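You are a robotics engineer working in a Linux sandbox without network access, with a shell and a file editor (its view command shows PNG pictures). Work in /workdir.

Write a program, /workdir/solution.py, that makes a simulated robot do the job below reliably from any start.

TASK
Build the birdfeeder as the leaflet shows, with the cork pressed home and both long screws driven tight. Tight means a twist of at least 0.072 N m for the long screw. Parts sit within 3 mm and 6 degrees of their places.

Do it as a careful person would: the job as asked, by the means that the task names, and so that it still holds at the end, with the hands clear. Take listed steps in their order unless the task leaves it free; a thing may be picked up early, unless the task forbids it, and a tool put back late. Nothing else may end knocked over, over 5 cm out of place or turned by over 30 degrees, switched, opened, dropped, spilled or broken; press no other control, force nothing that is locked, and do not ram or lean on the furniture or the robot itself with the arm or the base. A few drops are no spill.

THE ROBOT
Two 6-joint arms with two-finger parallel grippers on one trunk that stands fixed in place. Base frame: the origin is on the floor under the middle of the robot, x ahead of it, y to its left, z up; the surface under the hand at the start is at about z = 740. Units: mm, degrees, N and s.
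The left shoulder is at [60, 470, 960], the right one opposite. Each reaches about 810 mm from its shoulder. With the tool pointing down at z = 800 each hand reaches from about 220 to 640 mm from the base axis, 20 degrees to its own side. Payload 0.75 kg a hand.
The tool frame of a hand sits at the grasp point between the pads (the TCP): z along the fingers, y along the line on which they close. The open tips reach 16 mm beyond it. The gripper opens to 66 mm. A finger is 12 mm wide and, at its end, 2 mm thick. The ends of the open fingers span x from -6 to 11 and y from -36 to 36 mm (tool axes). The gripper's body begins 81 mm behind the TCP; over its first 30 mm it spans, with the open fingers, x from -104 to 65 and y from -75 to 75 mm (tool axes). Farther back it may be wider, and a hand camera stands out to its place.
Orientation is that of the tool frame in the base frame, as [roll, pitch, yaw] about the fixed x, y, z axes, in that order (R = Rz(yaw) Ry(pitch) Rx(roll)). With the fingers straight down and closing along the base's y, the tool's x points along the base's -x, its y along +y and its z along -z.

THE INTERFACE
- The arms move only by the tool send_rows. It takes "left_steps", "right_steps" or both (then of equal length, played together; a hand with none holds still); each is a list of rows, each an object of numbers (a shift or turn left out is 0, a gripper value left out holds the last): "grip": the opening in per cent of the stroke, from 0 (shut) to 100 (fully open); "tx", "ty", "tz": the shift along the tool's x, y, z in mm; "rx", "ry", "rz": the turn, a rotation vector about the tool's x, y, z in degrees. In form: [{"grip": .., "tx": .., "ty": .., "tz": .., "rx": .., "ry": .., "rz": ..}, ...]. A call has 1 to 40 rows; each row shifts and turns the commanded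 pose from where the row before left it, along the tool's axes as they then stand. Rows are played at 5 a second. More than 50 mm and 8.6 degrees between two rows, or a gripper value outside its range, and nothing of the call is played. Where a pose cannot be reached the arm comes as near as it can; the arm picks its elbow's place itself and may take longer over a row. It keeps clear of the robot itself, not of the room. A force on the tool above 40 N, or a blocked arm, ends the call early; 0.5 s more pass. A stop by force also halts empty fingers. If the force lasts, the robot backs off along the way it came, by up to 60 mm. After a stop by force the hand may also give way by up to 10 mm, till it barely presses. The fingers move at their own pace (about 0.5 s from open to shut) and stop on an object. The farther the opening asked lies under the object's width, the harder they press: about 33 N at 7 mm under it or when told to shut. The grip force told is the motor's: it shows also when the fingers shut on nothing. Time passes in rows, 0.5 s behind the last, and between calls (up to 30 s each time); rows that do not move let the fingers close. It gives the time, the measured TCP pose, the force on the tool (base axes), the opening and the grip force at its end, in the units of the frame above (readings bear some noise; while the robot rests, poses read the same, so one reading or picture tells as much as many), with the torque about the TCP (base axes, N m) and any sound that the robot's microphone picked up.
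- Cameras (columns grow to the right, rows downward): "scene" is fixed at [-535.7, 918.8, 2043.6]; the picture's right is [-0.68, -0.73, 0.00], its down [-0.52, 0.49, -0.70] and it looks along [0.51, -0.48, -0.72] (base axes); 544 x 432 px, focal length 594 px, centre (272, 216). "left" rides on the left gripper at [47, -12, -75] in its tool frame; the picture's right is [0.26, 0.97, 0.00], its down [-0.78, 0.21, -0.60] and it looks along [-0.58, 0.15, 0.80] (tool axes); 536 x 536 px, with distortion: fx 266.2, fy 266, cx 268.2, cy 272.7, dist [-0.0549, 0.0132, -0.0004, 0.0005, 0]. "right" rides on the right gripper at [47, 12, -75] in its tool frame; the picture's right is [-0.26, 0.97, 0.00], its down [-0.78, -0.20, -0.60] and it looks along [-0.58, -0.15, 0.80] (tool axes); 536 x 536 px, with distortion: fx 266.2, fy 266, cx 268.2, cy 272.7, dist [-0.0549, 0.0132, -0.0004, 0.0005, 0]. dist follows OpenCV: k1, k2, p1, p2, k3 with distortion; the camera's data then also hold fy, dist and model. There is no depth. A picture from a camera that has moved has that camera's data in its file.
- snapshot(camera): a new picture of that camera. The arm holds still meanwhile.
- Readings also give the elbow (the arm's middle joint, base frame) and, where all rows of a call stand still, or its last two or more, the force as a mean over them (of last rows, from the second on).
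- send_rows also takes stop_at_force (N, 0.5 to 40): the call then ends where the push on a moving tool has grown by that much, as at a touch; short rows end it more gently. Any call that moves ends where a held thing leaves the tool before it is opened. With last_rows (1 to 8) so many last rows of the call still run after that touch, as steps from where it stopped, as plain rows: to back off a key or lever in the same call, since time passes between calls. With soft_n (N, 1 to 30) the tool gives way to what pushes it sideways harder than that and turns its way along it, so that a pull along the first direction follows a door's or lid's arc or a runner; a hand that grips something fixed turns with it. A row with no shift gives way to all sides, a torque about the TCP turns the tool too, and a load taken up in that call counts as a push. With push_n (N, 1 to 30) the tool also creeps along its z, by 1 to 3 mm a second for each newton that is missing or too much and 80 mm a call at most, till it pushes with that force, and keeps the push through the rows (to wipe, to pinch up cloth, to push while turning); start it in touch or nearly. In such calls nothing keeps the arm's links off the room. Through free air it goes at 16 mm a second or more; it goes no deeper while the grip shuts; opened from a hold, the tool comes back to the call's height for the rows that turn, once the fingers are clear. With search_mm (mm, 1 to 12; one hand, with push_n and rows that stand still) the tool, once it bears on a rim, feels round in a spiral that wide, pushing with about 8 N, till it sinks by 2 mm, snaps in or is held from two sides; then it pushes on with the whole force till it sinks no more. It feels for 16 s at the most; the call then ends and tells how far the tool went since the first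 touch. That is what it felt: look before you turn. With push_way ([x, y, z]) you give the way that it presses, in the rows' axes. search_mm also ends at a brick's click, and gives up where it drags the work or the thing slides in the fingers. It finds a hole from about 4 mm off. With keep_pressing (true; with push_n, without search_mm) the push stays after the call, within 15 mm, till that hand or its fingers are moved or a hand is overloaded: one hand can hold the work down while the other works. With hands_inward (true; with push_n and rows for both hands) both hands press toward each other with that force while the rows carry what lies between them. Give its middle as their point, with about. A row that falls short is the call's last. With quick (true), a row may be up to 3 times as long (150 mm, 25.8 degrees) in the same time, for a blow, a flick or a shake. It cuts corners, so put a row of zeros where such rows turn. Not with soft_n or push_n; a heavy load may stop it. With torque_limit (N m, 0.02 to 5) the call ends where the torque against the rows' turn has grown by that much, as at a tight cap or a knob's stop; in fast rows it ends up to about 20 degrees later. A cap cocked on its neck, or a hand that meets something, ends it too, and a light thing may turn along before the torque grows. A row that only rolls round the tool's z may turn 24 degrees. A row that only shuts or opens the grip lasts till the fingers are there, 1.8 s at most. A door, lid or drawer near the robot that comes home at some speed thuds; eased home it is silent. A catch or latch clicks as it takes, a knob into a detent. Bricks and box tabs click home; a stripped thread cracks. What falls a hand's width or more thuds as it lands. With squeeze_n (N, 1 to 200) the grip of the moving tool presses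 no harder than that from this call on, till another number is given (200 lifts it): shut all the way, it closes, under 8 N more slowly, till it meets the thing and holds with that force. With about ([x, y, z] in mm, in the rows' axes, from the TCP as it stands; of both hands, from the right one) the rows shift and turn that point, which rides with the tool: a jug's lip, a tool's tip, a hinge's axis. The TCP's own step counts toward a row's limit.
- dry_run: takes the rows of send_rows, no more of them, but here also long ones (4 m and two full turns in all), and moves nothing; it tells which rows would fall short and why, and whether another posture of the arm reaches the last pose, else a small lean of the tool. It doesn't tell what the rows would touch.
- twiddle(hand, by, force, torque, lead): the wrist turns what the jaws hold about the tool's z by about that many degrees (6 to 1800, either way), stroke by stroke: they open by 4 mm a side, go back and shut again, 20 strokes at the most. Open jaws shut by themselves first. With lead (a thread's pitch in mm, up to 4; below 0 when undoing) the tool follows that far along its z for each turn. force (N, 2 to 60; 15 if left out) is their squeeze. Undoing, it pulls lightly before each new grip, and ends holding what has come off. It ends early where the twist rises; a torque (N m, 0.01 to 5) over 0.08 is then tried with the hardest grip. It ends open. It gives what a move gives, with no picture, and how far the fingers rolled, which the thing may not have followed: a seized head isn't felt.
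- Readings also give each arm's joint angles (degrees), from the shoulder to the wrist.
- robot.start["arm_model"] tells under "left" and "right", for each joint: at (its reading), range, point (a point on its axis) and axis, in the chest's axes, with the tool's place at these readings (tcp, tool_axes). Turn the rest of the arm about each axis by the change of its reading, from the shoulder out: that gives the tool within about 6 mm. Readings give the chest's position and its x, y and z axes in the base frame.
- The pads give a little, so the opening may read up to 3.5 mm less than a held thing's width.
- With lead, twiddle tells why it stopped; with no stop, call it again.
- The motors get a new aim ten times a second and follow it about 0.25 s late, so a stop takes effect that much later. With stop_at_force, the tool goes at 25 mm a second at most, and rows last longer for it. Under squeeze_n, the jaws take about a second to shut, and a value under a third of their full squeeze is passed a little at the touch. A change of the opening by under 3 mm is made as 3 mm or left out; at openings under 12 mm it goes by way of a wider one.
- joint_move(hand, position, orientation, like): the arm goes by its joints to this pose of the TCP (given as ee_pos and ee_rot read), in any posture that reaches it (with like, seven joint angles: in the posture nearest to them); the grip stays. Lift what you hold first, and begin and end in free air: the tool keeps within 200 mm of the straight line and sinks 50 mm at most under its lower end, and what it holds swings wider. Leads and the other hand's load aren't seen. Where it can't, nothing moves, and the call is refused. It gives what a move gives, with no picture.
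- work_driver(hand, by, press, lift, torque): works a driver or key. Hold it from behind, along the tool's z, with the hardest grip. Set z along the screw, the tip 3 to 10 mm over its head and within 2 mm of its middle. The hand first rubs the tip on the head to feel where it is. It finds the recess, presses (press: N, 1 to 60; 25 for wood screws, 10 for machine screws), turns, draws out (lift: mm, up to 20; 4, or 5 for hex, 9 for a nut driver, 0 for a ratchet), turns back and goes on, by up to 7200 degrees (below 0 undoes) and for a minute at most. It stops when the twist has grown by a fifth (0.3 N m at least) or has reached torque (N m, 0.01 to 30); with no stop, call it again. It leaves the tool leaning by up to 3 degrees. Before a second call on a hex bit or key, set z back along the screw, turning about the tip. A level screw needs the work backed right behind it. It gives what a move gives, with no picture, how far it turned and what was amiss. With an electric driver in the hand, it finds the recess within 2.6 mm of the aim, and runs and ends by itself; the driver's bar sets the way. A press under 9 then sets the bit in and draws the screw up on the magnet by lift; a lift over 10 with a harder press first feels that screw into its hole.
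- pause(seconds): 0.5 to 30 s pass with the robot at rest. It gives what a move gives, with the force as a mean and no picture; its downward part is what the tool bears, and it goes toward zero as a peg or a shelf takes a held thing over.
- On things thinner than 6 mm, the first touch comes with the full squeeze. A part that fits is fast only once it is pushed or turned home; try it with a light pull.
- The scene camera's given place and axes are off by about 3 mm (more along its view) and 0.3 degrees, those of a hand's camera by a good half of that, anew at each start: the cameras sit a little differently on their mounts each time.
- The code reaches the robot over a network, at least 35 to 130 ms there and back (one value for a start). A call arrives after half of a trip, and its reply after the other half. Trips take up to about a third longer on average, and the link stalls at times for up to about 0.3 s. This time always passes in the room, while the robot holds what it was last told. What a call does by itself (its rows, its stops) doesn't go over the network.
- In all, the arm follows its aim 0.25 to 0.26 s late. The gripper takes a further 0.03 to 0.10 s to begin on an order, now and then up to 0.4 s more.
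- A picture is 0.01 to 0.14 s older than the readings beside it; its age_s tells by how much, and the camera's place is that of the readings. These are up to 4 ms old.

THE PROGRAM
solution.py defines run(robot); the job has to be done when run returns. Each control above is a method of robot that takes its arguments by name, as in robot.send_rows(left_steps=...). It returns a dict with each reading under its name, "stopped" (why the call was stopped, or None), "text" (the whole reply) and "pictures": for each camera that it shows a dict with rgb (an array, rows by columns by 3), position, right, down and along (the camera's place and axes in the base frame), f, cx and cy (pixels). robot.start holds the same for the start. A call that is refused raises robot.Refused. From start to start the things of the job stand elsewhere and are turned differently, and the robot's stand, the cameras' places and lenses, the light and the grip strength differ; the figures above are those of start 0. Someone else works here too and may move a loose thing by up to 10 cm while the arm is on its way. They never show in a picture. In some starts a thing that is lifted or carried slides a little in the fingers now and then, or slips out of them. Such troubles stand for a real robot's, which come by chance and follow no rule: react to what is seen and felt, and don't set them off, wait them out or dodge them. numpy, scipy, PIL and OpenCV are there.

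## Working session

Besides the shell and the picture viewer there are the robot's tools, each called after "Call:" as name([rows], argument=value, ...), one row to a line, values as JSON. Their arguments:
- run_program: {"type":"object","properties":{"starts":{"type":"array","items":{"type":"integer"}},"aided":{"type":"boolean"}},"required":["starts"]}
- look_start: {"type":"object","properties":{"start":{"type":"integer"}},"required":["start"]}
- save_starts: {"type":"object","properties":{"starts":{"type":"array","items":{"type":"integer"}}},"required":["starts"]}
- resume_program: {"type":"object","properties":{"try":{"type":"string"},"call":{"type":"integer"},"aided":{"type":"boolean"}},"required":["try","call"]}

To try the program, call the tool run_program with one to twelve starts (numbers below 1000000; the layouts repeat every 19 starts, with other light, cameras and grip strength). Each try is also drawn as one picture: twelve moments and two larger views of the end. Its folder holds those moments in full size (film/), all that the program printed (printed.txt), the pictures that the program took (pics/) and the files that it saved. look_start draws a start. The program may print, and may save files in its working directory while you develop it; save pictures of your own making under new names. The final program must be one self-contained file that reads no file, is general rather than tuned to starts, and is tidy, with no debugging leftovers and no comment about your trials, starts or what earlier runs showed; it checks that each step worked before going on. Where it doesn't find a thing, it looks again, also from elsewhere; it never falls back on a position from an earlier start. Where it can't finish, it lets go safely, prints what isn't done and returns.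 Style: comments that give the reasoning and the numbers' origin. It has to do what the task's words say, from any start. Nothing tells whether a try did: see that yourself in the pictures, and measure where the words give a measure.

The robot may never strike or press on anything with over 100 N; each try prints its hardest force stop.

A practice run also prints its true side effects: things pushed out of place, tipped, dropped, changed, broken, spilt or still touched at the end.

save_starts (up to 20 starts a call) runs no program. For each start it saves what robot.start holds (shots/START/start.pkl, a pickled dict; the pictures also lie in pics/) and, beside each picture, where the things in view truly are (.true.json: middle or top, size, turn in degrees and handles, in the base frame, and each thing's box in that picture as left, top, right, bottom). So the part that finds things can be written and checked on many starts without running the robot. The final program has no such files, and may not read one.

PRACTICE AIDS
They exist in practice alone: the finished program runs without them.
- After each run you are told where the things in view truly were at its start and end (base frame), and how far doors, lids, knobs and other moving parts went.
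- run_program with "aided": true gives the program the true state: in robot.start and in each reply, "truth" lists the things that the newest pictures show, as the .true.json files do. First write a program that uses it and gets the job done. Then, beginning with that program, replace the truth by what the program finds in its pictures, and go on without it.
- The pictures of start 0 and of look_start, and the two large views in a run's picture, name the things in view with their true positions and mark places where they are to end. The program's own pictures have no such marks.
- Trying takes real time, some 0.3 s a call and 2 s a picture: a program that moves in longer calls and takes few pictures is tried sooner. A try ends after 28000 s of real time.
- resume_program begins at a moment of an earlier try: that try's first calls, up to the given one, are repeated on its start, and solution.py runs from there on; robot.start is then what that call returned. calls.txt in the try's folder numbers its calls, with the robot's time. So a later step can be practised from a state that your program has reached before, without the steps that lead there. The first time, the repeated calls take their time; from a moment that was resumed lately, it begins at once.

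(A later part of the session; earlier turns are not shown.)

View /workdir/tmp/m0.png

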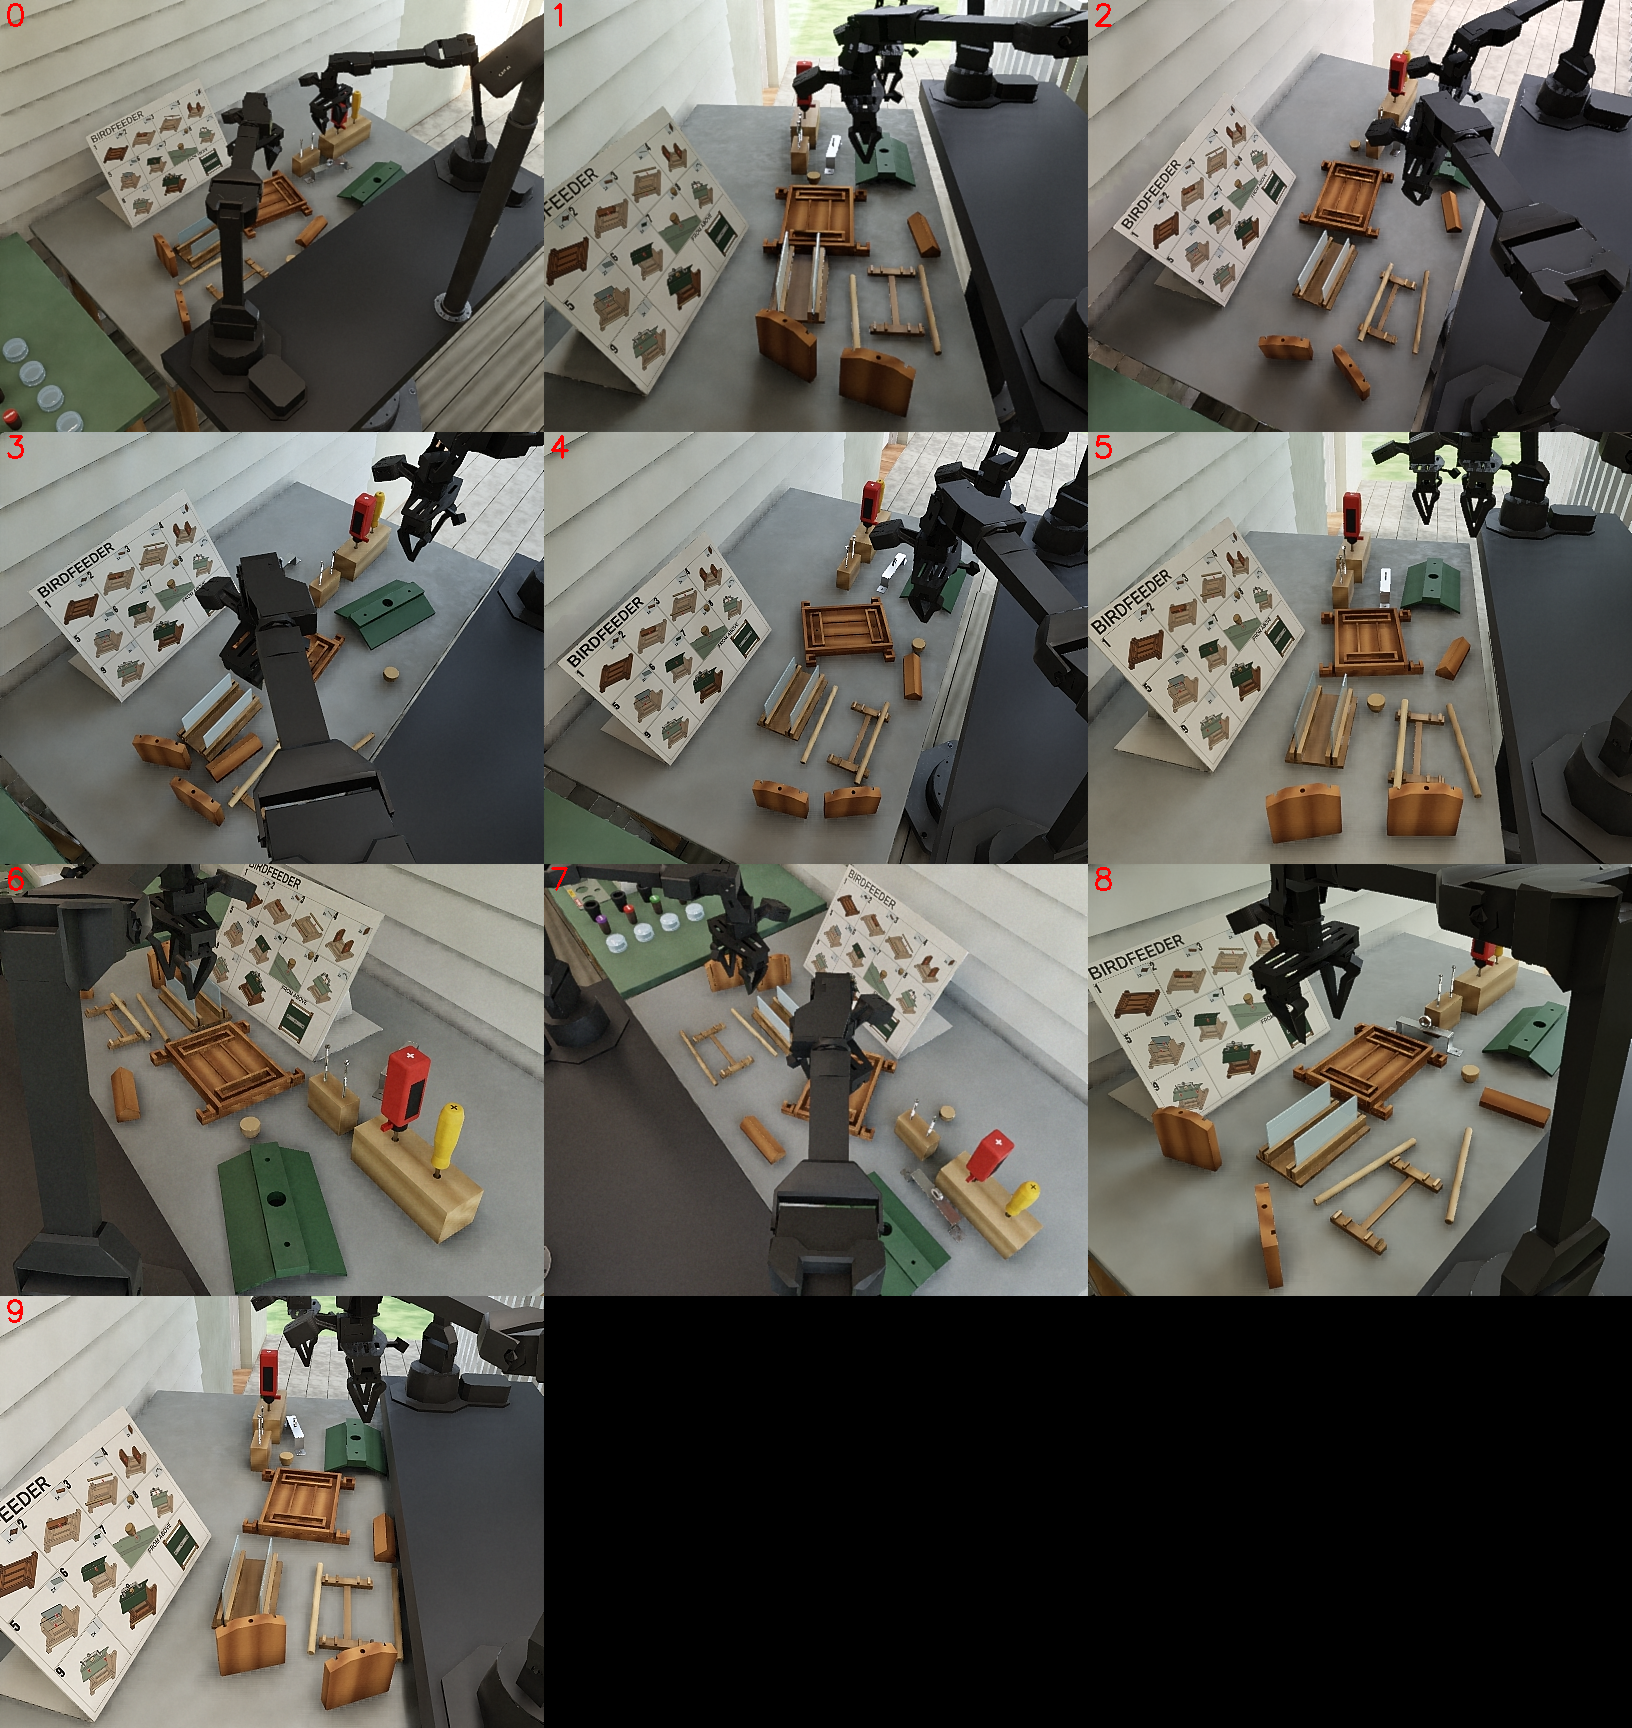

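View /workdir/tmp/m1.png

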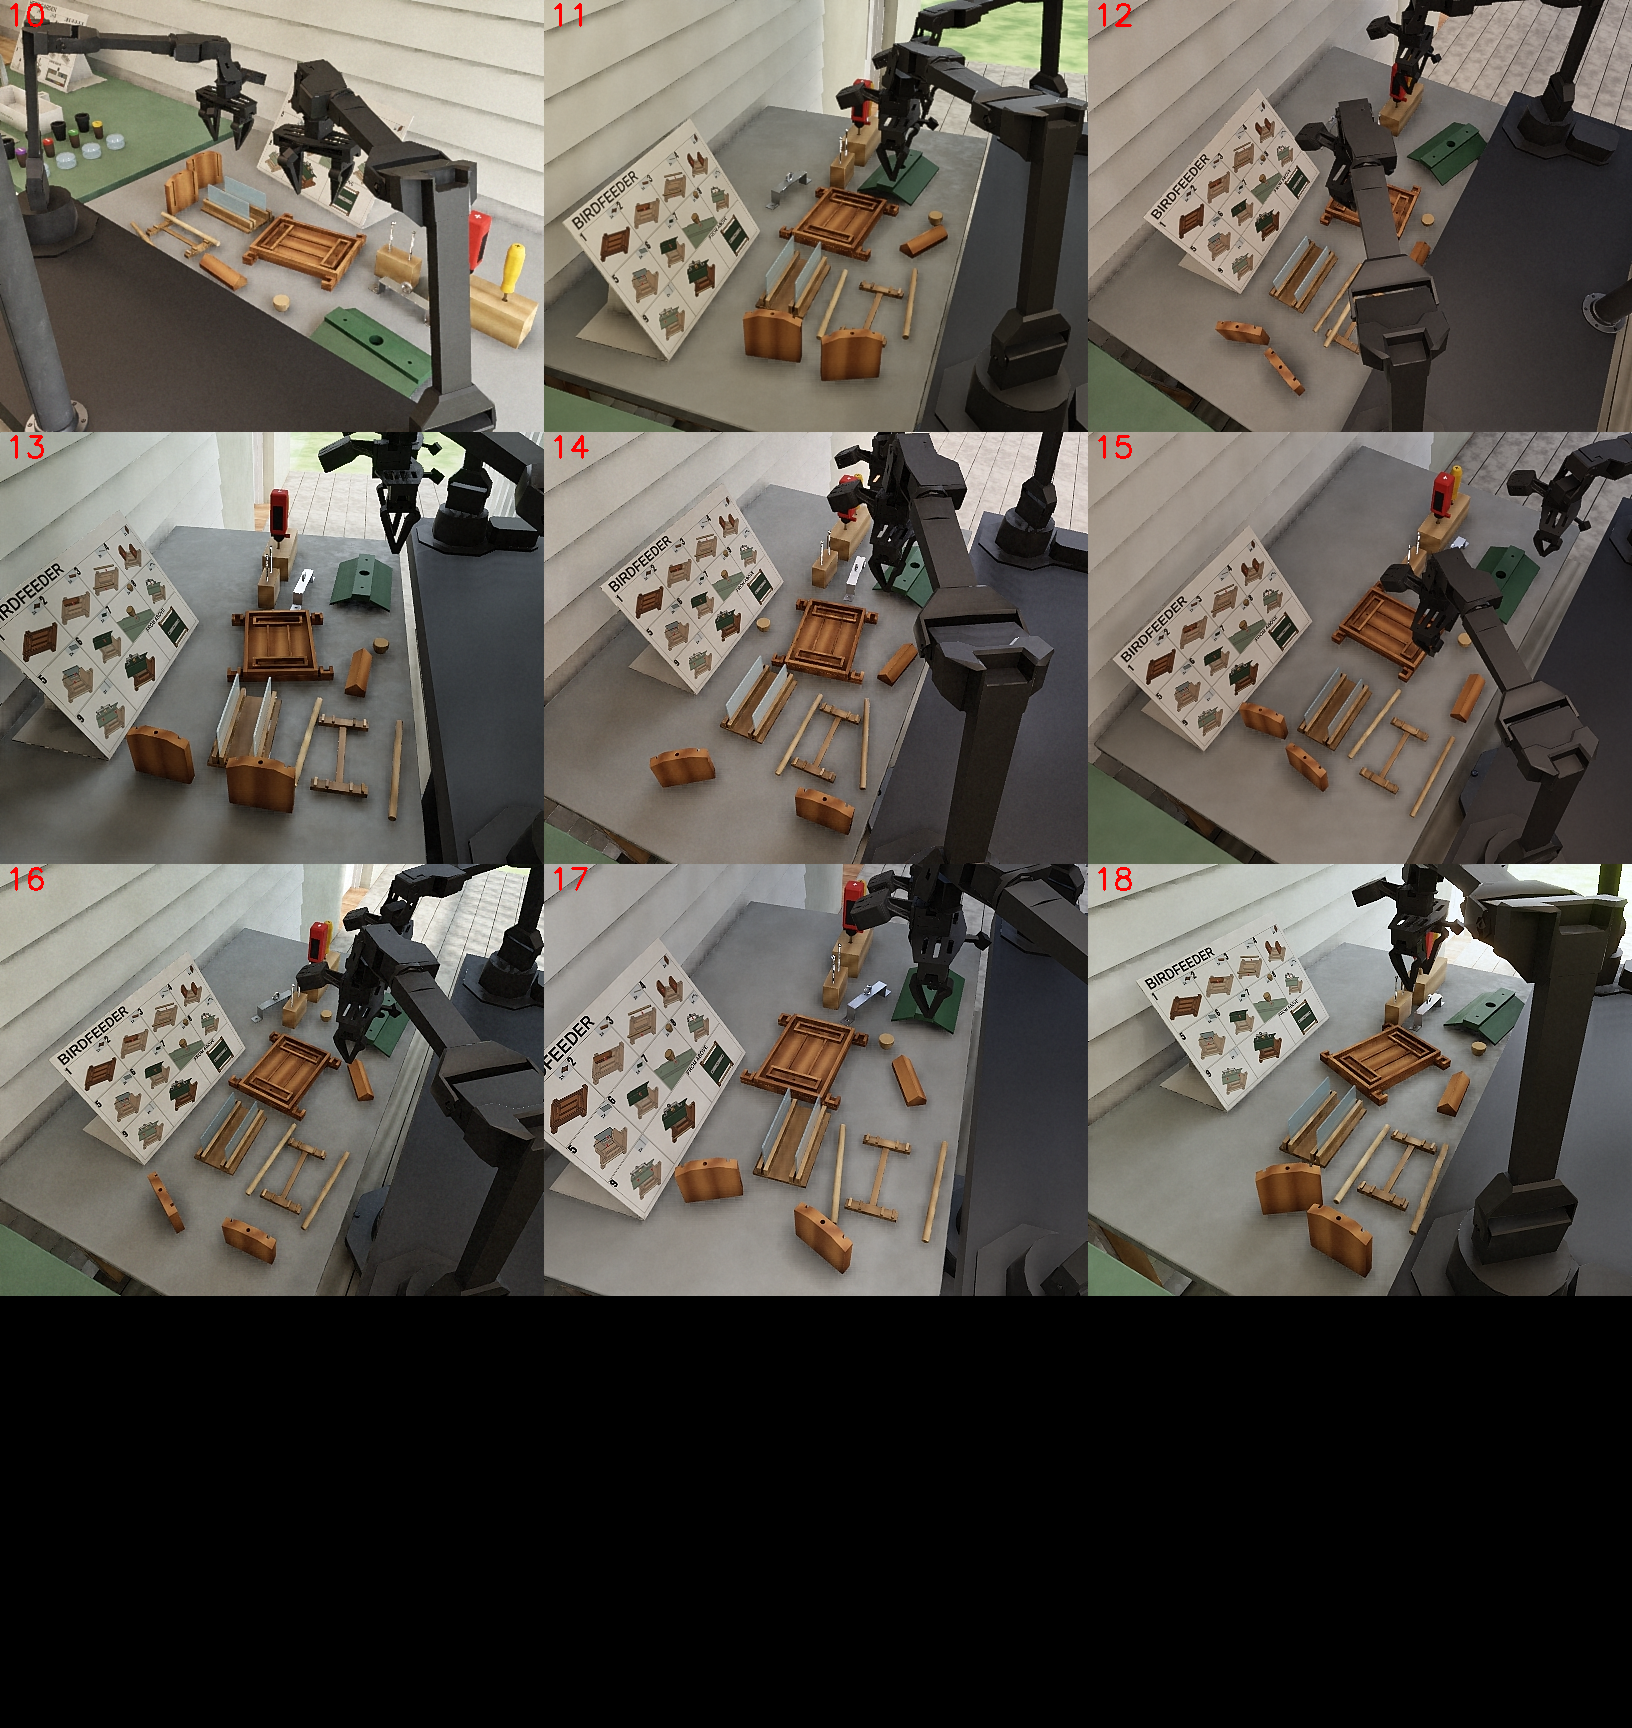

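```bash
cd /workdir; cat > solution.py <<'E'
import numpy as np, pickle, os, sys, time, cv2
from scipy.spatial.transform import Rotation as Rot
def rpy(R): return [float(v) for v in Rot.from_matrix(R).as_euler('xyz',degrees=True)]
def Rz(a): return Rot.from_euler('z',a,degrees=True).as_matrix()
def Ry(a): return Rot.from_euler('y',a,degrees=True).as_matrix()
DOWN=np.diag([-1.,1,-1])
def run(robot):
    print(os.getcwd(), os.listdir('.'), os.path.exists('/workdir/shots'), os.cpu_count(), sys.version)
    print([a for a in dir(robot) if not a.startswith('_')])
    print(robot.start.keys()); print(robot.start.get('truth'))
    log=[]
    def show(r):
        print(r['text']); print(list(r.keys()), list(r.get('pictures',{}).keys())); log.append(r); return r
    t=time.time()
    show(robot.send_rows(left_steps=[{'tx':0}]*2)); print(time.time()-t);t=time.time()
    show(robot.send_rows(left_steps=[{'tx':0}]*2)); print(time.time()-t);t=time.time()
    show(robot.send_rows(left_steps=[{'tz':-10}]*2)); print(time.time()-t);t=time.time()
    show(robot.pause(seconds=0.5)); print(time.time()-t);t=time.time()
    show(robot.dry_run(left_steps=[{'tx':-600}]))
    for p,yaw,pitch in [([500,200,1020],0,-50),([560,200,1030],0,-50),([560,100,1030],0,-50),([560,200,950],0,-50),([560,100,950],0,-50),([580,150,1060],0,-50)]:
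        try:
            show(robot.joint_move(hand='left',position=p,orientation=rpy(Rz(yaw)@Ry(pitch)@DOWN))); print(time.time()-t);t=time.time()
            show(robot.snapshot(camera='left')); print(time.time()-t);t=time.time()
        except robot.Refused as e: print('refused',e)
    pickle.dump(log,open('log.pkl','wb'))
E
```

```text
(no output)
```

Call:
run_program(starts=[0], aided=true)

```text
start 0: the program ran to its end; ended at 12 s after 17 calls; force stops 0; side effects: none; picture: runs/003_start0/film.png
truly, at the start (base frame, mm): feeder base middle [447.0, 30.0, 754.0], turned -104.0 degrees; seed wedge middle [261.0, 10.0, 756.0], turned -78.0 degrees; feeder gable middle [453.0, 395.0, 790.0], turned -99.0 degrees; clear pane middle [410.0, 265.0, 782.0], turned -90.0 degrees; feeder perch middle [215.0, 283.0, 746.0], turned -91.0 degrees; feeder gable middle [261.0, 479.0, 790.0], turned -115.0 degrees; clear pane middle [470.0, 265.0, 782.0], turned -90.0 degrees; feeder perch middle [368.0, 313.0, 746.0], turned -92.0 degrees; green feeder roof middle [255.0, -278.0, 761.0], turned -84.0 degrees; feeder hanger middle [411.0, -225.0, 771.0], turned -105.0 degrees; filler cork middle [216.0, 136.0, 752.0], turned 28.0 degrees; long screw middle [480.0, -160.0, 812.0], turned -90.0 degrees; long screw middle [480.0, -210.0, 812.0], turned -90.0 degrees; electric cross screwdriver middle [479.0, -333.0, 899.0], turned -90.0 degrees; cross screwdriver middle [480.0, -416.0, 841.0], turned -90.0 degrees
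truly, at the end (base frame, mm): feeder base middle [447.0, 30.0, 754.0], turned -104.0 degrees; seed wedge middle [261.0, 10.0, 756.0], turned -78.0 degrees; feeder gable middle [453.0, 395.0, 790.0], turned -99.0 degrees; clear pane middle [410.0, 265.0, 782.0], turned -90.0 degrees; feeder gable middle [261.0, 479.0, 790.0], turned -115.0 degrees; clear pane middle [470.0, 265.0, 782.0], turned -90.0 degrees; feeder perch middle [368.0, 313.0, 746.0], turned -92.0 degrees; green feeder roof middle [255.0, -278.0, 761.0], turned -84.0 degrees; feeder hanger middle [411.0, -225.0, 771.0], turned -105.0 degrees; filler cork middle [216.0, 136.0, 752.0], turned 28.0 degrees; long screw middle [480.0, -160.0, 812.0], turned -90.0 degrees; long screw middle [480.0, -210.0, 812.0], turned -90.0 degrees; electric cross screwdriver middle [479.0, -333.0, 899.0], turned -90.0 degrees; leaflet middle [746.0, 182.0, 873.0], turned -87.0 degrees; cross screwdriver middle [480.0, -416.0, 841.0], turned -90.0 degrees
ight_joint angles', 'right_elbow', 'chest position', 'chest axes', 'truth', 'pictures'] []
0.637850284576416
taken
['stopped', 'text', 'taken', 'truth', 'pictures'] ['left']
0.4505960941314697
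t: 10.8
left_ee_pos: [556.8, 103.2, 937.5]
left_ee_rot: [178.5, 48.8, 179.0]
left_force: [-9.7, 10.3, -0.9]
left_wrist_torque: [-0.07, -0.09, -0.04]
left_grip_width: 65.9
left_gripper_force: 0.0
left_joint angles: [46.8, 35.8, 0.0, 73.6, -50.8, 46.0, 75.1]
left_elbow: [213.0, 307.1, 1168.9]
right_ee_pos: [379.1, -172.6, 982.3]
right_ee_rot: [-179.2, -0.9, -179.7]
right_force: [3.3, 2.1, 0.3]
right_wrist_torque: [-0.12, 0.03, -0.01]
right_grip_width: 65.9
right_gripper_force: 0.0
right_joint angles: [43.0, 16.9, 0.0, 82.2, 0.1, 82.1, 42.6]
right_elbow: [165.9, -371.9, 1229.9]
chest position: [0.1, -0.1, 959.8]
chest axes: [[1.0, 0.0, 0.0], [0.0, 1.0, 0.0], [0.0, 0.0, 1.0]]
['stopped', 'text', 't', 'left_ee_pos', 'left_ee_rot', 'left_force', 'left_wrist_torque', 'left_grip_width', 'left_gripper_force', 'left_joint angles', 'left_elbow', 'right_ee_pos', 'right_ee_rot', 'right_force', 'right_wrist_torque', 'right_grip_width', 'right_gripper_force', 'right_joint angles', 'right_elbow', 'chest position', 'chest axes', 'truth', 'pictures'] []
0.5234160423278809
taken
['stopped', 'text', 'taken', 'truth', 'pictures'] ['left']
0.5442018508911133
t: 11.9
left_ee_pos: [580.5, 149.9, 1031.1]
left_ee_rot: [177.2, 47.7, 178.2]
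left_force: [0.6, 0.5, -5.3]
left_wrist_torque: [-0.09, -0.13, -0.04]
left_grip_width: 65.9
left_gripper_force: 0.0
left_joint angles: [41.1, 28.7, 0.0, 66.9, -39.3, 52.9, 55.8]
left_elbow: [208.0, 341.0, 1195.2]
right_ee_pos: [379.1, -172.6, 982.2]
right_ee_rot: [-179.2, -0.9, -179.7]
right_force: [1.8, 2.2, 0.9]
right_wrist_torque: [-0.09, 0.01, 0.0]
right_grip_width: 65.9
right_gripper_force: 0.1
right_joint angles: [43.0, 16.9, 0.0, 82.2, 0.1, 82.1, 42.6]
right_elbow: [165.9, -371.9, 1229.9]
chest position: [0.1, -0.1, 959.8]
chest axes: [[1.0, 0.0, 0.0], [0.0, 1.0, 0.0], [0.0, 0.0, 1.0]]
['stopped', 'text', 't', 'left_ee_pos', 'left_ee_rot', 'left_force', 'left_wrist_torque', 'left_grip_width', 'left_gripper_force', 'left_joint angles', 'left_elbow', 'right_ee_pos', 'right_ee_rot', 'right_force', 'right_wrist_torque', 'right_grip_width', 'right_gripper_force', 'right_joint angles', 'right_elbow', 'chest position', 'chest axes', 'truth', 'pictures'] []
0.4552128314971924
taken
['stopped', 'text', 'taken', 'truth', 'pictures'] ['left']
0.4322929382324219
```

```bash
cd /workdir; ls -R runs/003_start0 | head -60; cat runs/003_start0/calls.txt; grep -v -E "^(right_|chest|\['stopped)" runs/003_start0/printed.txt | cut -c1-400 | head -90
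```

```text
runs/003_start0:
calls.txt
film
film.png
log.pkl
pics
printed.txt
solution.py

runs/003_start0/film:
00_0s.png
01_0s.png
02_6s.png
03_6s.png
04_6s.png
05_6s.png
06_11s.png
07_11s.png
08_11s.png
09_11s.png
10_12s.png
11_12s.png

runs/003_start0/pics:
000_left.json
000_left.png
000_right.json
000_right.png
000_scene.json
000_scene.png
008_left.json
008_left.png
010_left.json
010_left.png
012_left.json
012_left.png
014_left.json
014_left.png
017_left.json
017_left.png
019_left.json
019_left.png
1 1.0 s send_rows
2 1.9 s send_rows
3 2.9 s send_rows
4 3.9 s pause
5 4.0 s dry_run
6 5.8 s joint_move
7 5.8 s snapshot
8 6.9 s joint_move
9 6.9 s snapshot
10 8.1 s joint_move
11 8.2 s snapshot
12 9.6 s joint_move
13 9.6 s snapshot
14 10.8 s joint_move
15 10.8 s snapshot
16 11.9 s joint_move
17 11.9 s snapshot
/workdir/runs/003_start0 ['.link', 'solution.py', 'printed.txt', 'pics'] True 2 3.13.15 (main, Aug  5 2026, 12:25:43) [GCC 15.3.0]
['Refused', 'start']
dict_keys(['stopped', 'text', 't', 'left_ee_pos', 'left_ee_rot', 'left_force', 'left_wrist_torque', 'left_grip_width', 'left_gripper_force', 'left_joint angles', 'left_elbow', 'right_ee_pos', 'right_ee_rot', 'right_force', 'right_wrist_torque', 'right_grip_width', 'right_gripper_force', 'right_joint angles', 'right_elbow', 'chest position', 'chest axes', 'truth', 'pictures', 'arm_model'])
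[{'name': 'feeder base', 'centre': [447.0, 30.0, 754.0], 'size': [220.0, 215.0, 28.0], 'yaw': -104.0, 'tilt': 0, 'foot_top_z': [740.0, 768.0]}, {'name': 'seed wedge', 'centre': [261.0, 10.0, 756.0], 'size': [118.0, 40.0, 32.0], 'yaw': -78.0, 'tilt': 0, 'foot_top_z': [740.0, 772.0]}, {'name': 'feeder gable', 'centre': [453.0, 395.0, 790.0], 'size': [18.0, 100.0, 100.0], 'yaw': -99.0, 'tilt': 0, 'fo
t: 1.0
left_ee_pos: [307.3, 176.3, 1061.4]
left_ee_rot: [179.0, -0.8, 179.8]
left_force: [-2.8, 3.0, -2.0]
left_mean force: [-1.93, 2.93, -1.89]
left_wrist_torque: [-0.18, 0.0, -0.01]
left_grip_width: 65.9
left_gripper_force: 0.1
left_joint angles: [49.9, 5.6, 0.0, 82.8, 0.0, 92.9, 49.7]
left_elbow: [116.9, 401.9, 1253.1]
left joints allow a turn about the tool's z of: [220.0, -120.0]
0.4384164810180664
t: 1.9
left_ee_pos: [307.3, 176.3, 1061.4]
left_ee_rot: [179.0, -0.8, 179.8]
left_force: [-1.5, 3.4, -2.0]
left_mean force: [-3.13, 3.56, -1.94]
left_wrist_torque: [-0.19, -0.05, -0.01]
left_grip_width: 65.9
left_gripper_force: 0.1
left_joint angles: [49.9, 5.6, 0.0, 82.8, 0.0, 92.9, 49.7]
left_elbow: [116.9, 401.9, 1253.1]
left joints allow a turn about the tool's z of: [220.0, -120.0]
0.4137740135192871
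t: 2.9
left_ee_pos: [306.2, 177.4, 1081.1]
left_ee_rot: [178.9, -0.8, 179.8]
left_force: [-7.1, 7.4, -6.1]
left_wrist_torque: [-0.18, -0.04, 0.02]
left_grip_width: 65.9
left_gripper_force: 0.1
left_joint angles: [49.9, 5.6, 0.0, 79.1, 0.0, 96.7, 49.7]
left_elbow: [116.9, 401.9, 1253.1]
left joints allow a turn about the tool's z of: [220.0, -120.0]
0.4298856258392334
t: 3.9
left_ee_pos: [306.2, 177.4, 1081.5]
left_ee_rot: [178.9, -0.8, 179.8]
left_force: [-6.7, 7.5, -6.3]
left_mean force: [-6.78, 7.83, -6.0]
left_wrist_torque: [-0.14, 0.01, 0.01]
left_grip_width: 65.9
left_gripper_force: 0.1
left_joint angles: [49.9, 5.6, 0.0, 79.0, 0.0, 96.8, 49.7]
left_elbow: [116.9, 401.9, 1253.1]
0.4356060028076172
left hand would fall short: row 1 (row 1: the arm is stretched; short by 432.0 mm and 0.0 degrees; no clear posture reaches the last pose from here)
t: 5.8
left_ee_pos: [497.5, 198.8, 1014.6]
left_ee_rot: [179.3, 49.2, 179.4]
left_force: [0.2, -2.7, 4.2]
left_wrist_torque: [0.07, 0.11, 0.03]
left_grip_width: 65.9
left_gripper_force: 0.1
left_joint angles: [43.5, 10.2, 0.0, 99.1, -50.2, 43.0, 72.7]
left_elbow: [141.0, 393.1, 1245.0]
0.897930383682251
taken
0.8037235736846924
t: 6.9
left_ee_pos: [555.9, 200.7, 1017.6]
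left_ee_rot: [178.7, 48.7, 179.1]
left_force: [-9.4, 6.9, -2.7]
left_wrist_torque: [-0.05, -0.1, -0.05]
left_grip_width: 65.9
left_gripper_force: 0.2
left_joint angles: [38.1, 18.1, 0.0, 86.9, -44.1, 42.7, 62.3]
left_elbow: [178.0, 378.0, 1227.1]
0.48725366592407227
taken
0.46602463722229004
t: 8.1
left_ee_pos: [557.5, 101.7, 1016.3]
left_ee_rot: [178.0, 48.7, 178.3]
left_force: [-10.1, 11.1, -2.4]
left_wrist_torque: [0.05, -0.11, -0.14]
left_grip_width: 65.9
left_gripper_force: 0.1
left_joint angles: [46.8, 32.1, 0.0, 64.4, -42.9, 54.8, 62.4]
left_elbow: [204.1, 317.1, 1182.0]
0.565650463104248
taken
0.44103527069091797
t: 9.6
left_ee_pos: [558.4, 199.6, 930.2]
left_ee_rot: [178.0, 48.2, 178.6]
```

```bash
cd /workdir; cat > tmp/tile.py <<'E'
import cv2,sys,numpy as np,os
# usage: tile.py out cols scale rot files...
out,cols,scale,rot=sys.argv[1],int(sys.argv[2]),float(sys.argv[3]),int(sys.argv[4])
ims=[]
for f in sys.argv[5:]:
    im=cv2.imread(f)
    if rot: im=im[::-1,::-1].copy()
    im=cv2.resize(im,None,fx=scale,fy=scale,interpolation=cv2.INTER_CUBIC if scale>=1 else cv2.INTER_AREA)
    cv2.putText(im,os.path.basename(f)[:-4],(3,14),0,0.5,(0,255,255),1)
    ims.append(im)
H=max(i.shape[0] for i in ims);W=max(i.shape[1] for i in ims)
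ims=[cv2.copyMakeBorder(i,0,H-i.shape[0],0,W-i.shape[1],0) for i in ims]
while len(ims)%cols: ims.append(ims[0]*0)
cv2.imwrite(out,np.vstack([np.hstack(ims[i:i+cols]) for i in range(0,len(ims),cols)]))
E
python3 tmp/tile.py tmp/a.png 3 1 1 runs/003_start0/pics/0{08,10,12,14,17,19}_left.png
```

```text
(no output)
```

View /workdir/tmp/a.png

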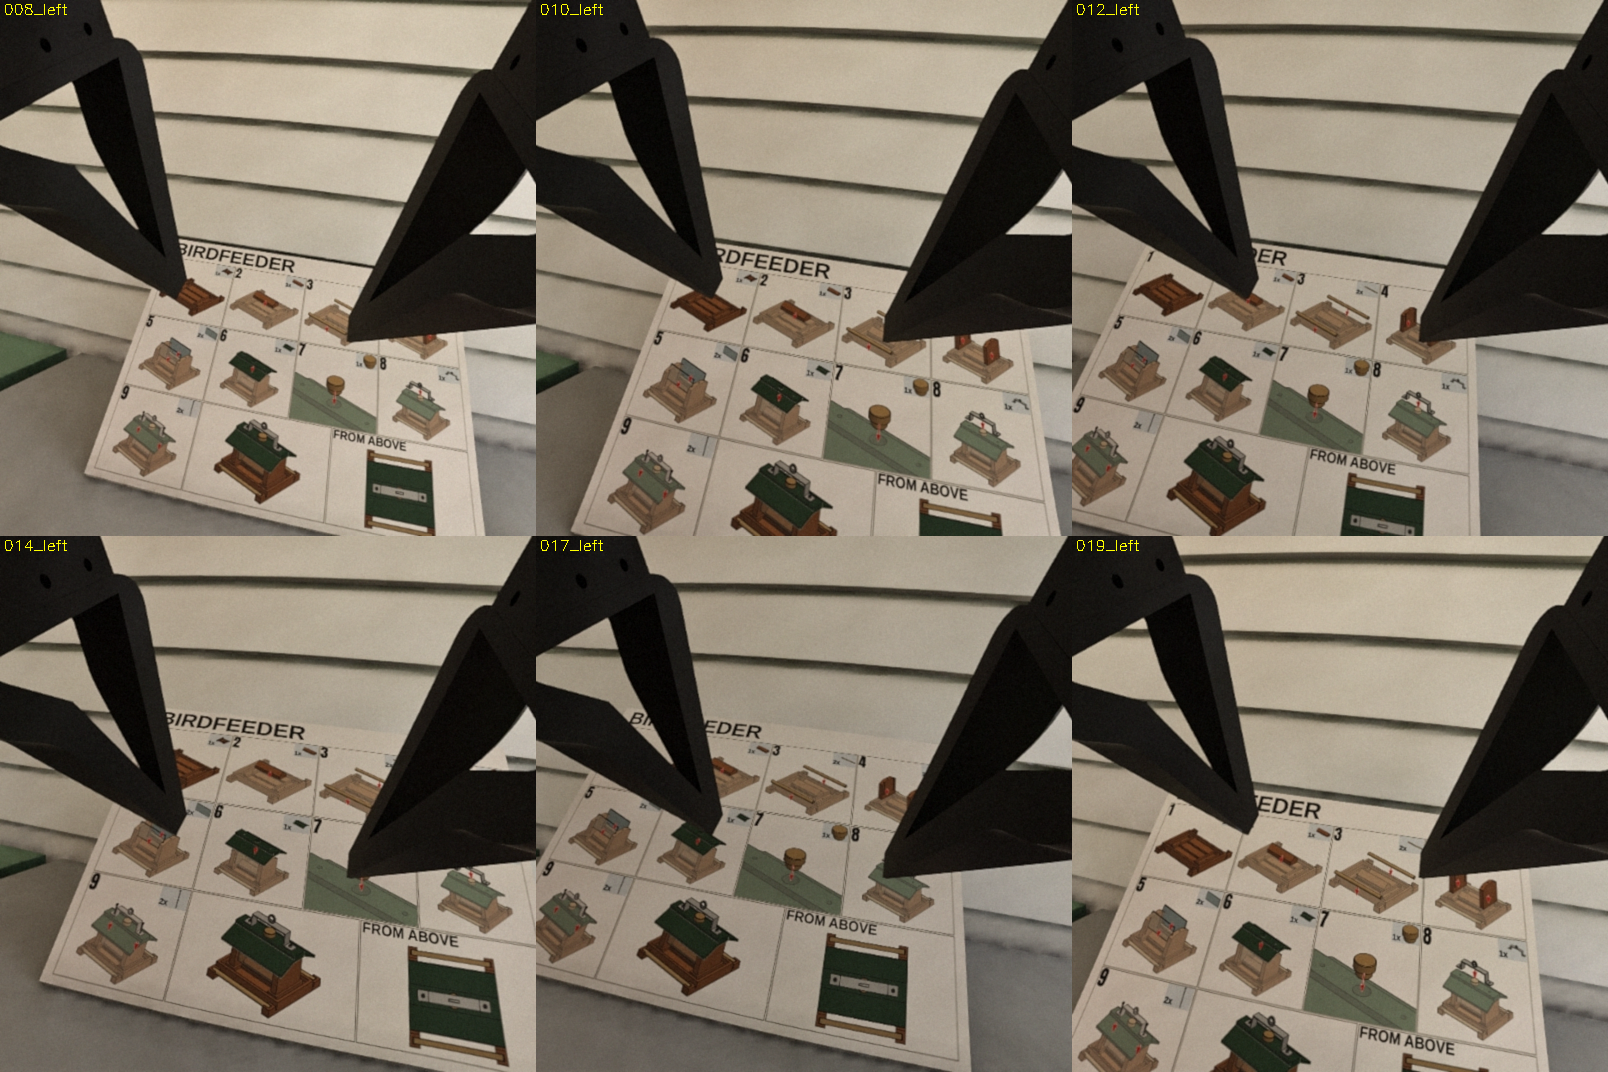

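```bash
cd /workdir; mkdir -p dev; cat > dev/xlib.py <<'E'
import numpy as np, pickle, os, sys, time, cv2
from scipy.spatial.transform import Rotation as Rot
def rpy(R): return [float(v) for v in Rot.from_matrix(R).as_euler('xyz',degrees=True)]
def Rz(a): return Rot.from_euler('z',a,degrees=True).as_matrix()
def Ry(a): return Rot.from_euler('y',a,degrees=True).as_matrix()
def Rx(a): return Rot.from_euler('x',a,degrees=True).as_matrix()
DOWN=np.diag([-1.,1,-1])
CAMP={'left':np.array([47,-12,-75.]),'right':np.array([47,12,-75.])}
CAMR={'left':np.array([[0.26,0.97,0],[-0.78,0.21,-0.60],[-0.58,0.15,0.80]]).T,'right':np.array([[-0.26,0.97,0],[-0.78,-0.2,-0.60],[-0.58,-0.15,0.80]]).T}
def view_pose(hand,T,D,yaw,pitch,roll=0,uv=(268,150)):
    R=Rz(yaw)@Ry(-pitch)@Rx(roll)@DOWN
    d=np.array([(uv[0]-268)/266,(uv[1]-272)/266,1]);d/=np.linalg.norm(d)
    d=R@CAMR[hand]@d
    c=np.array(T)-D*d
    return c-R@CAMP[hand],R
class Log:
    def __init__(s,robot): s.robot=robot; s.log=[('start',{},robot.start)]; s.last=robot.start; s.Refused=robot.Refused; s.start=robot.start
    def __getattr__(s,n):
        def f(**k):
            r=getattr(s.robot,n)(**k); s.log.append((n,k,r))
            if 'left_ee_pos' in r: s.last=r
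            return r
        return f
    def save(s): pickle.dump(s.log,open('log.pkl','wb'))
E
cat > solution.py <<'E'
import sys; sys.path.insert(0,'/workdir/dev')
from xlib import *
def run(robot):
    r=Log(robot)
    tr={}
    for t in robot.start['truth']: tr.setdefault(t['name'],[]).append(t)
    def go(h,p,R,shot=True,tag=''):
        try:
            r.joint_move(hand=h,position=[float(v) for v in p],orientation=rpy(R))
            if shot: r.snapshot(camera=h); print(len(r.log)-1,tag,h,np.round(p))
            return True
        except robot.Refused as e: print('refused',tag,np.round(p),e)
    def up(h,z=1030):
        p=np.array(r.last[h+'_ee_pos']);p[2]=z
        go(h,p,Rot.from_euler('xyz',r.last[h+'_ee_rot'],degrees=True).as_matrix(),False)
    def views(h,T,L,zmin,tag):
        first=True
        for D,yaw,pitch,roll in L:
            while True:
                p,R=view_pose(h,T,D,yaw,pitch,roll)
                if p[2]>zmin: break
                D+=5
            if first: go(h,[p[0],p[1],1030],R,False); first=False
            go(h,p,R,tag=tag)
        up(h)
    try:
        up('right',1060); go('right',[250,-480,1060],Rz(-20)@DOWN,False)
        B=np.array(tr['feeder base'][0]['centre'])
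        views('left',B,[(300,0,-10,0),(250,-45,0,0),(250,-90,0,0),(230,-90,25,0),(230,-45,25,0),(230,0,25,0),(230,30,10,0)],900,'base')
        for off in [(0,60,0),(70,80,0),(-70,80,0),(0,0,0)]:
            views('left',B+off,[(140,0,-10,0),(130,-45,10,0),(130,-90,0,0),(130,-90,25,0)],850,'basez')
        for g in tr['feeder gable']:
            G=np.array(g['centre'])
            views('left',G+(0,0,30),[(150,0,-10,0),(150,45,10,0),(150,80,20,0),(150,-45,15,0),(150,-90,25,0)],895,'gable')
        G=np.array(tr['clear pane'][0]['centre'])
        views('left',G+(30,0,0),[(170,0,-10,0),(170,0,30,0),(170,-45,20,0),(170,-90,20,0)],890,'pane')
        views('left',tr['seed wedge'][0]['centre'],[(140,-45,-10,0),(140,-90,20,0),(140,-45,20,0)],830,'wedge')
        up('left',1060); go('left',[250,480,1060],Rz(20)@DOWN,False)
        views('right',tr['green feeder roof'][0]['centre'],[(250,0,-10,0),(160,45,0,0),(180,90,20,0),(180,90,35,0),(180,45,25,0)],900,'roof')
        views('right',tr['feeder hanger'][0]['centre'],[(180,0,-10,0),(180,0,20,0),(180,45,10,0),(180,45,25,0)],915,'hanger')
        views('right',tr['filler cork'][0]['centre'],[(150,45,-10,0),(150,45,25,0)],915,'cork')
        views('right',np.array(tr['long screw'][0]['centre'])+(0,-25,40),[(130,45,-10,0),(130,20,25,0),(150,45,35,0)],920,'screw')
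        views('right',np.array(tr['electric cross screwdriver'][0]['centre']),[(200,0,-10,0),(220,0,25,0),(220,-30,25,0),(220,45,25,0)],1010,'driver')
    finally: r.save()
E
```

```text
(no output)
```

Call:
run_program(starts=[5], aided=true)

```text
start 5: the program ran to its end; ended at 120 s after 141 calls; force stops 0; side effects: none; picture: runs/004_start5/film.png
truly, at the start (base frame, mm): feeder base middle [443.0, 48.0, 754.0], turned -79.0 degrees; seed wedge middle [255.0, 87.0, 756.0], turned -109.0 degrees; feeder gable middle [473.0, 521.0, 790.0], turned -72.0 degrees; clear pane middle [460.0, 315.0, 782.0], turned -90.0 degrees; feeder perch middle [244.0, 327.0, 746.0], turned -78.0 degrees; feeder gable middle [309.0, 494.0, 790.0], turned -82.0 degrees; clear pane middle [520.0, 315.0, 782.0], turned -90.0 degrees; feeder perch middle [349.0, 340.0, 756.0], turned -90.0 degrees; green feeder roof middle [305.0, -219.0, 761.0], turned -92.0 degrees; feeder hanger middle [428.0, -191.0, 771.0], turned -85.0 degrees; filler cork middle [403.0, 250.0, 752.0], turned -101.0 degrees; long screw middle [530.0, -110.0, 812.0], turned -90.0 degrees; long screw middle [530.0, -160.0, 812.0], turned -90.0 degrees; electric cross screwdriver middle [529.0, -283.0, 899.0], turned -90.0 degrees; way bar (green end pushed in: it drives in; red: o middle [524.0, -283.0, 848.0], slid to 5.0 (shut -5.0, open 5.0); cross screwdriver middle [530.0, -366.0, 841.0], turned -90.0 degrees
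truly, at the end (base frame, mm): feeder base middle [443.0, 48.0, 754.0], turned -79.0 degrees; seed wedge middle [255.0, 87.0, 756.0], turned -109.0 degrees; feeder gable middle [473.0, 521.0, 790.0], turned -72.0 degrees; clear pane middle [460.0, 315.0, 782.0], turned -90.0 degrees; feeder perch middle [244.0, 327.0, 746.0], turned -78.0 degrees; feeder gable middle [309.0, 494.0, 790.0], turned -82.0 degrees; clear pane middle [520.0, 315.0, 782.0], turned -90.0 degrees; feeder perch middle [349.0, 340.0, 756.0], turned -90.0 degrees; green feeder roof middle [305.0, -219.0, 761.0], turned -92.0 degrees; feeder hanger middle [428.0, -191.0, 771.0], turned -85.0 degrees; filler cork middle [403.0, 250.0, 752.0], turned -101.0 degrees; long screw middle [530.0, -110.0, 812.0], turned -90.0 degrees; long screw middle [530.0, -160.0, 812.0], turned -90.0 degrees; electric cross screwdriver middle [529.0, -283.0, 899.0], turned -90.0 degrees; cross screwdriver middle [530.0, -366.0, 841.0], turned -90.0 degrees; way bar (green end pushed in: it drives in; red: o middle [524.0, -283.0, 848.0], slid to 5.0 (shut -5.0, open 5.0)
truly, parts that move: way bar (green end pushed in: it drives in; red: o slides from -5 (shut) to 5 (open) mm: 5 at the start, 5 to 5 on the way, 5 at the end; electric cross screwdriver shaft turns from 0 (shut) to 360 (open) degrees: 0 at the start, 0 to 0 on the way, 0 at the end
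[440.  50. 923.]
6 base left [443.  52. 923.]
8 base left [443. 120. 902.]
10 base left [392.  99. 902.]
12 base left [371.  48. 902.]
14 base left [421.  36. 902.]
refused  [ 417.   39. 1030.] it found no way there; nothing moved
refused  [ 471.  111. 1030.] it found no way there; nothing moved
16 basez left [471. 111. 852.]
18 basez left [442. 114. 851.]
20 basez left [446.  96. 850.]
22 basez left [446. 144. 854.]
refused  [ 541.  131. 1030.] it found no way there; nothing moved
refused basez [541. 131. 852.] it found no way there; nothing moved
25 basez left [512. 134. 851.]
27 basez left [516. 116. 850.]
29 basez left [516. 164. 854.]
33 basez left [401. 131. 852.]
35 basez left [372. 134. 851.]
37 basez left [376. 116. 850.]
39 basez left [376. 164. 854.]
refused  [ 471.   51. 1030.] it found no way there; nothing moved
refused basez [471.  51. 852.] it found no way there; nothing moved
42 basez left [442.  54. 851.]
44 basez left [446.  36. 850.]
46 basez left [446.  84. 854.]
50 gable left [502. 525. 898.]
52 gable left [471. 526. 898.]
54 gable left [467. 511. 897.]
56 gable left [473. 527. 898.]
58 gable left [477. 539. 896.]
62 gable left [338. 498. 898.]
64 gable left [307. 499. 898.]
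66 gable left [303. 484. 897.]
68 gable left [309. 500. 898.]
70 gable left [313. 512. 896.]
74 pane left [518. 317. 894.]
76 pane left [432. 317. 893.]
78 pane left [469. 340. 893.]
80 pane left [492. 347. 893.]
84 wedge left [278.  70. 834.]
86 wedge left [259.  98. 833.]
88 wedge left [250.  98. 833.]
94 roof right [ 331. -218.  928.]
96 roof right [ 307. -217.  901.]
98 roof right [ 305. -270.  902.]
100 roof right [ 303. -323.  901.]
102 roof right [ 258. -265.  901.]
106 hanger right [ 455. -191.  918.]
108 hanger right [ 375. -191.  916.]
110 hanger right [ 410. -209.  919.]
112 hanger right [ 377. -241.  919.]
refused  [ 420.  269. 1030.] it found no way there; nothing moved
refused cork [420. 269. 919.] it found no way there; nothing moved
refused cork [342. 192. 916.] it found no way there; nothing moved
refused  [ 553. -117. 1030.] it found no way there; nothing moved
refused screw [ 553. -117.  925.] it found no way there; nothing moved
116 screw right [ 517. -144.  924.]
118 screw right [ 514. -157.  920.]
refused  [ 556. -284. 1030.] it found no way there; nothing moved
refused driver [ 556. -284. 1016.] it found no way there; nothing moved
121 driver right [ 472. -283. 1027.]
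123 driver right [ 480. -255. 1027.]
125 driver right [ 489. -323. 1027.]
```

```bash
cd /workdir; cat > tmp/dump.py <<'E'
import pickle,sys,cv2,os
run=sys.argv[1]
L=pickle.load(open(run+'/log.pkl','rb'))
os.makedirs(run+'/p',exist_ok=True)
for i,(n,k,r) in enumerate(L):
    for c,p in r.get('pictures',{}).items():
        cv2.imwrite(f'{run}/p/{i:03d}{c[0] if i==0 else ""}.png',p['rgb'][:,:,::-1])
E
python3 tmp/dump.py runs/004_start5; cd runs/004_start5/p; python3 /workdir/tmp/tile.py /workdir/tmp/a.png 3 1 1 006.png 008.png 010.png 012.png 014.png 016.png 018.png 020.png 022.png
```

```text
(no output)
```

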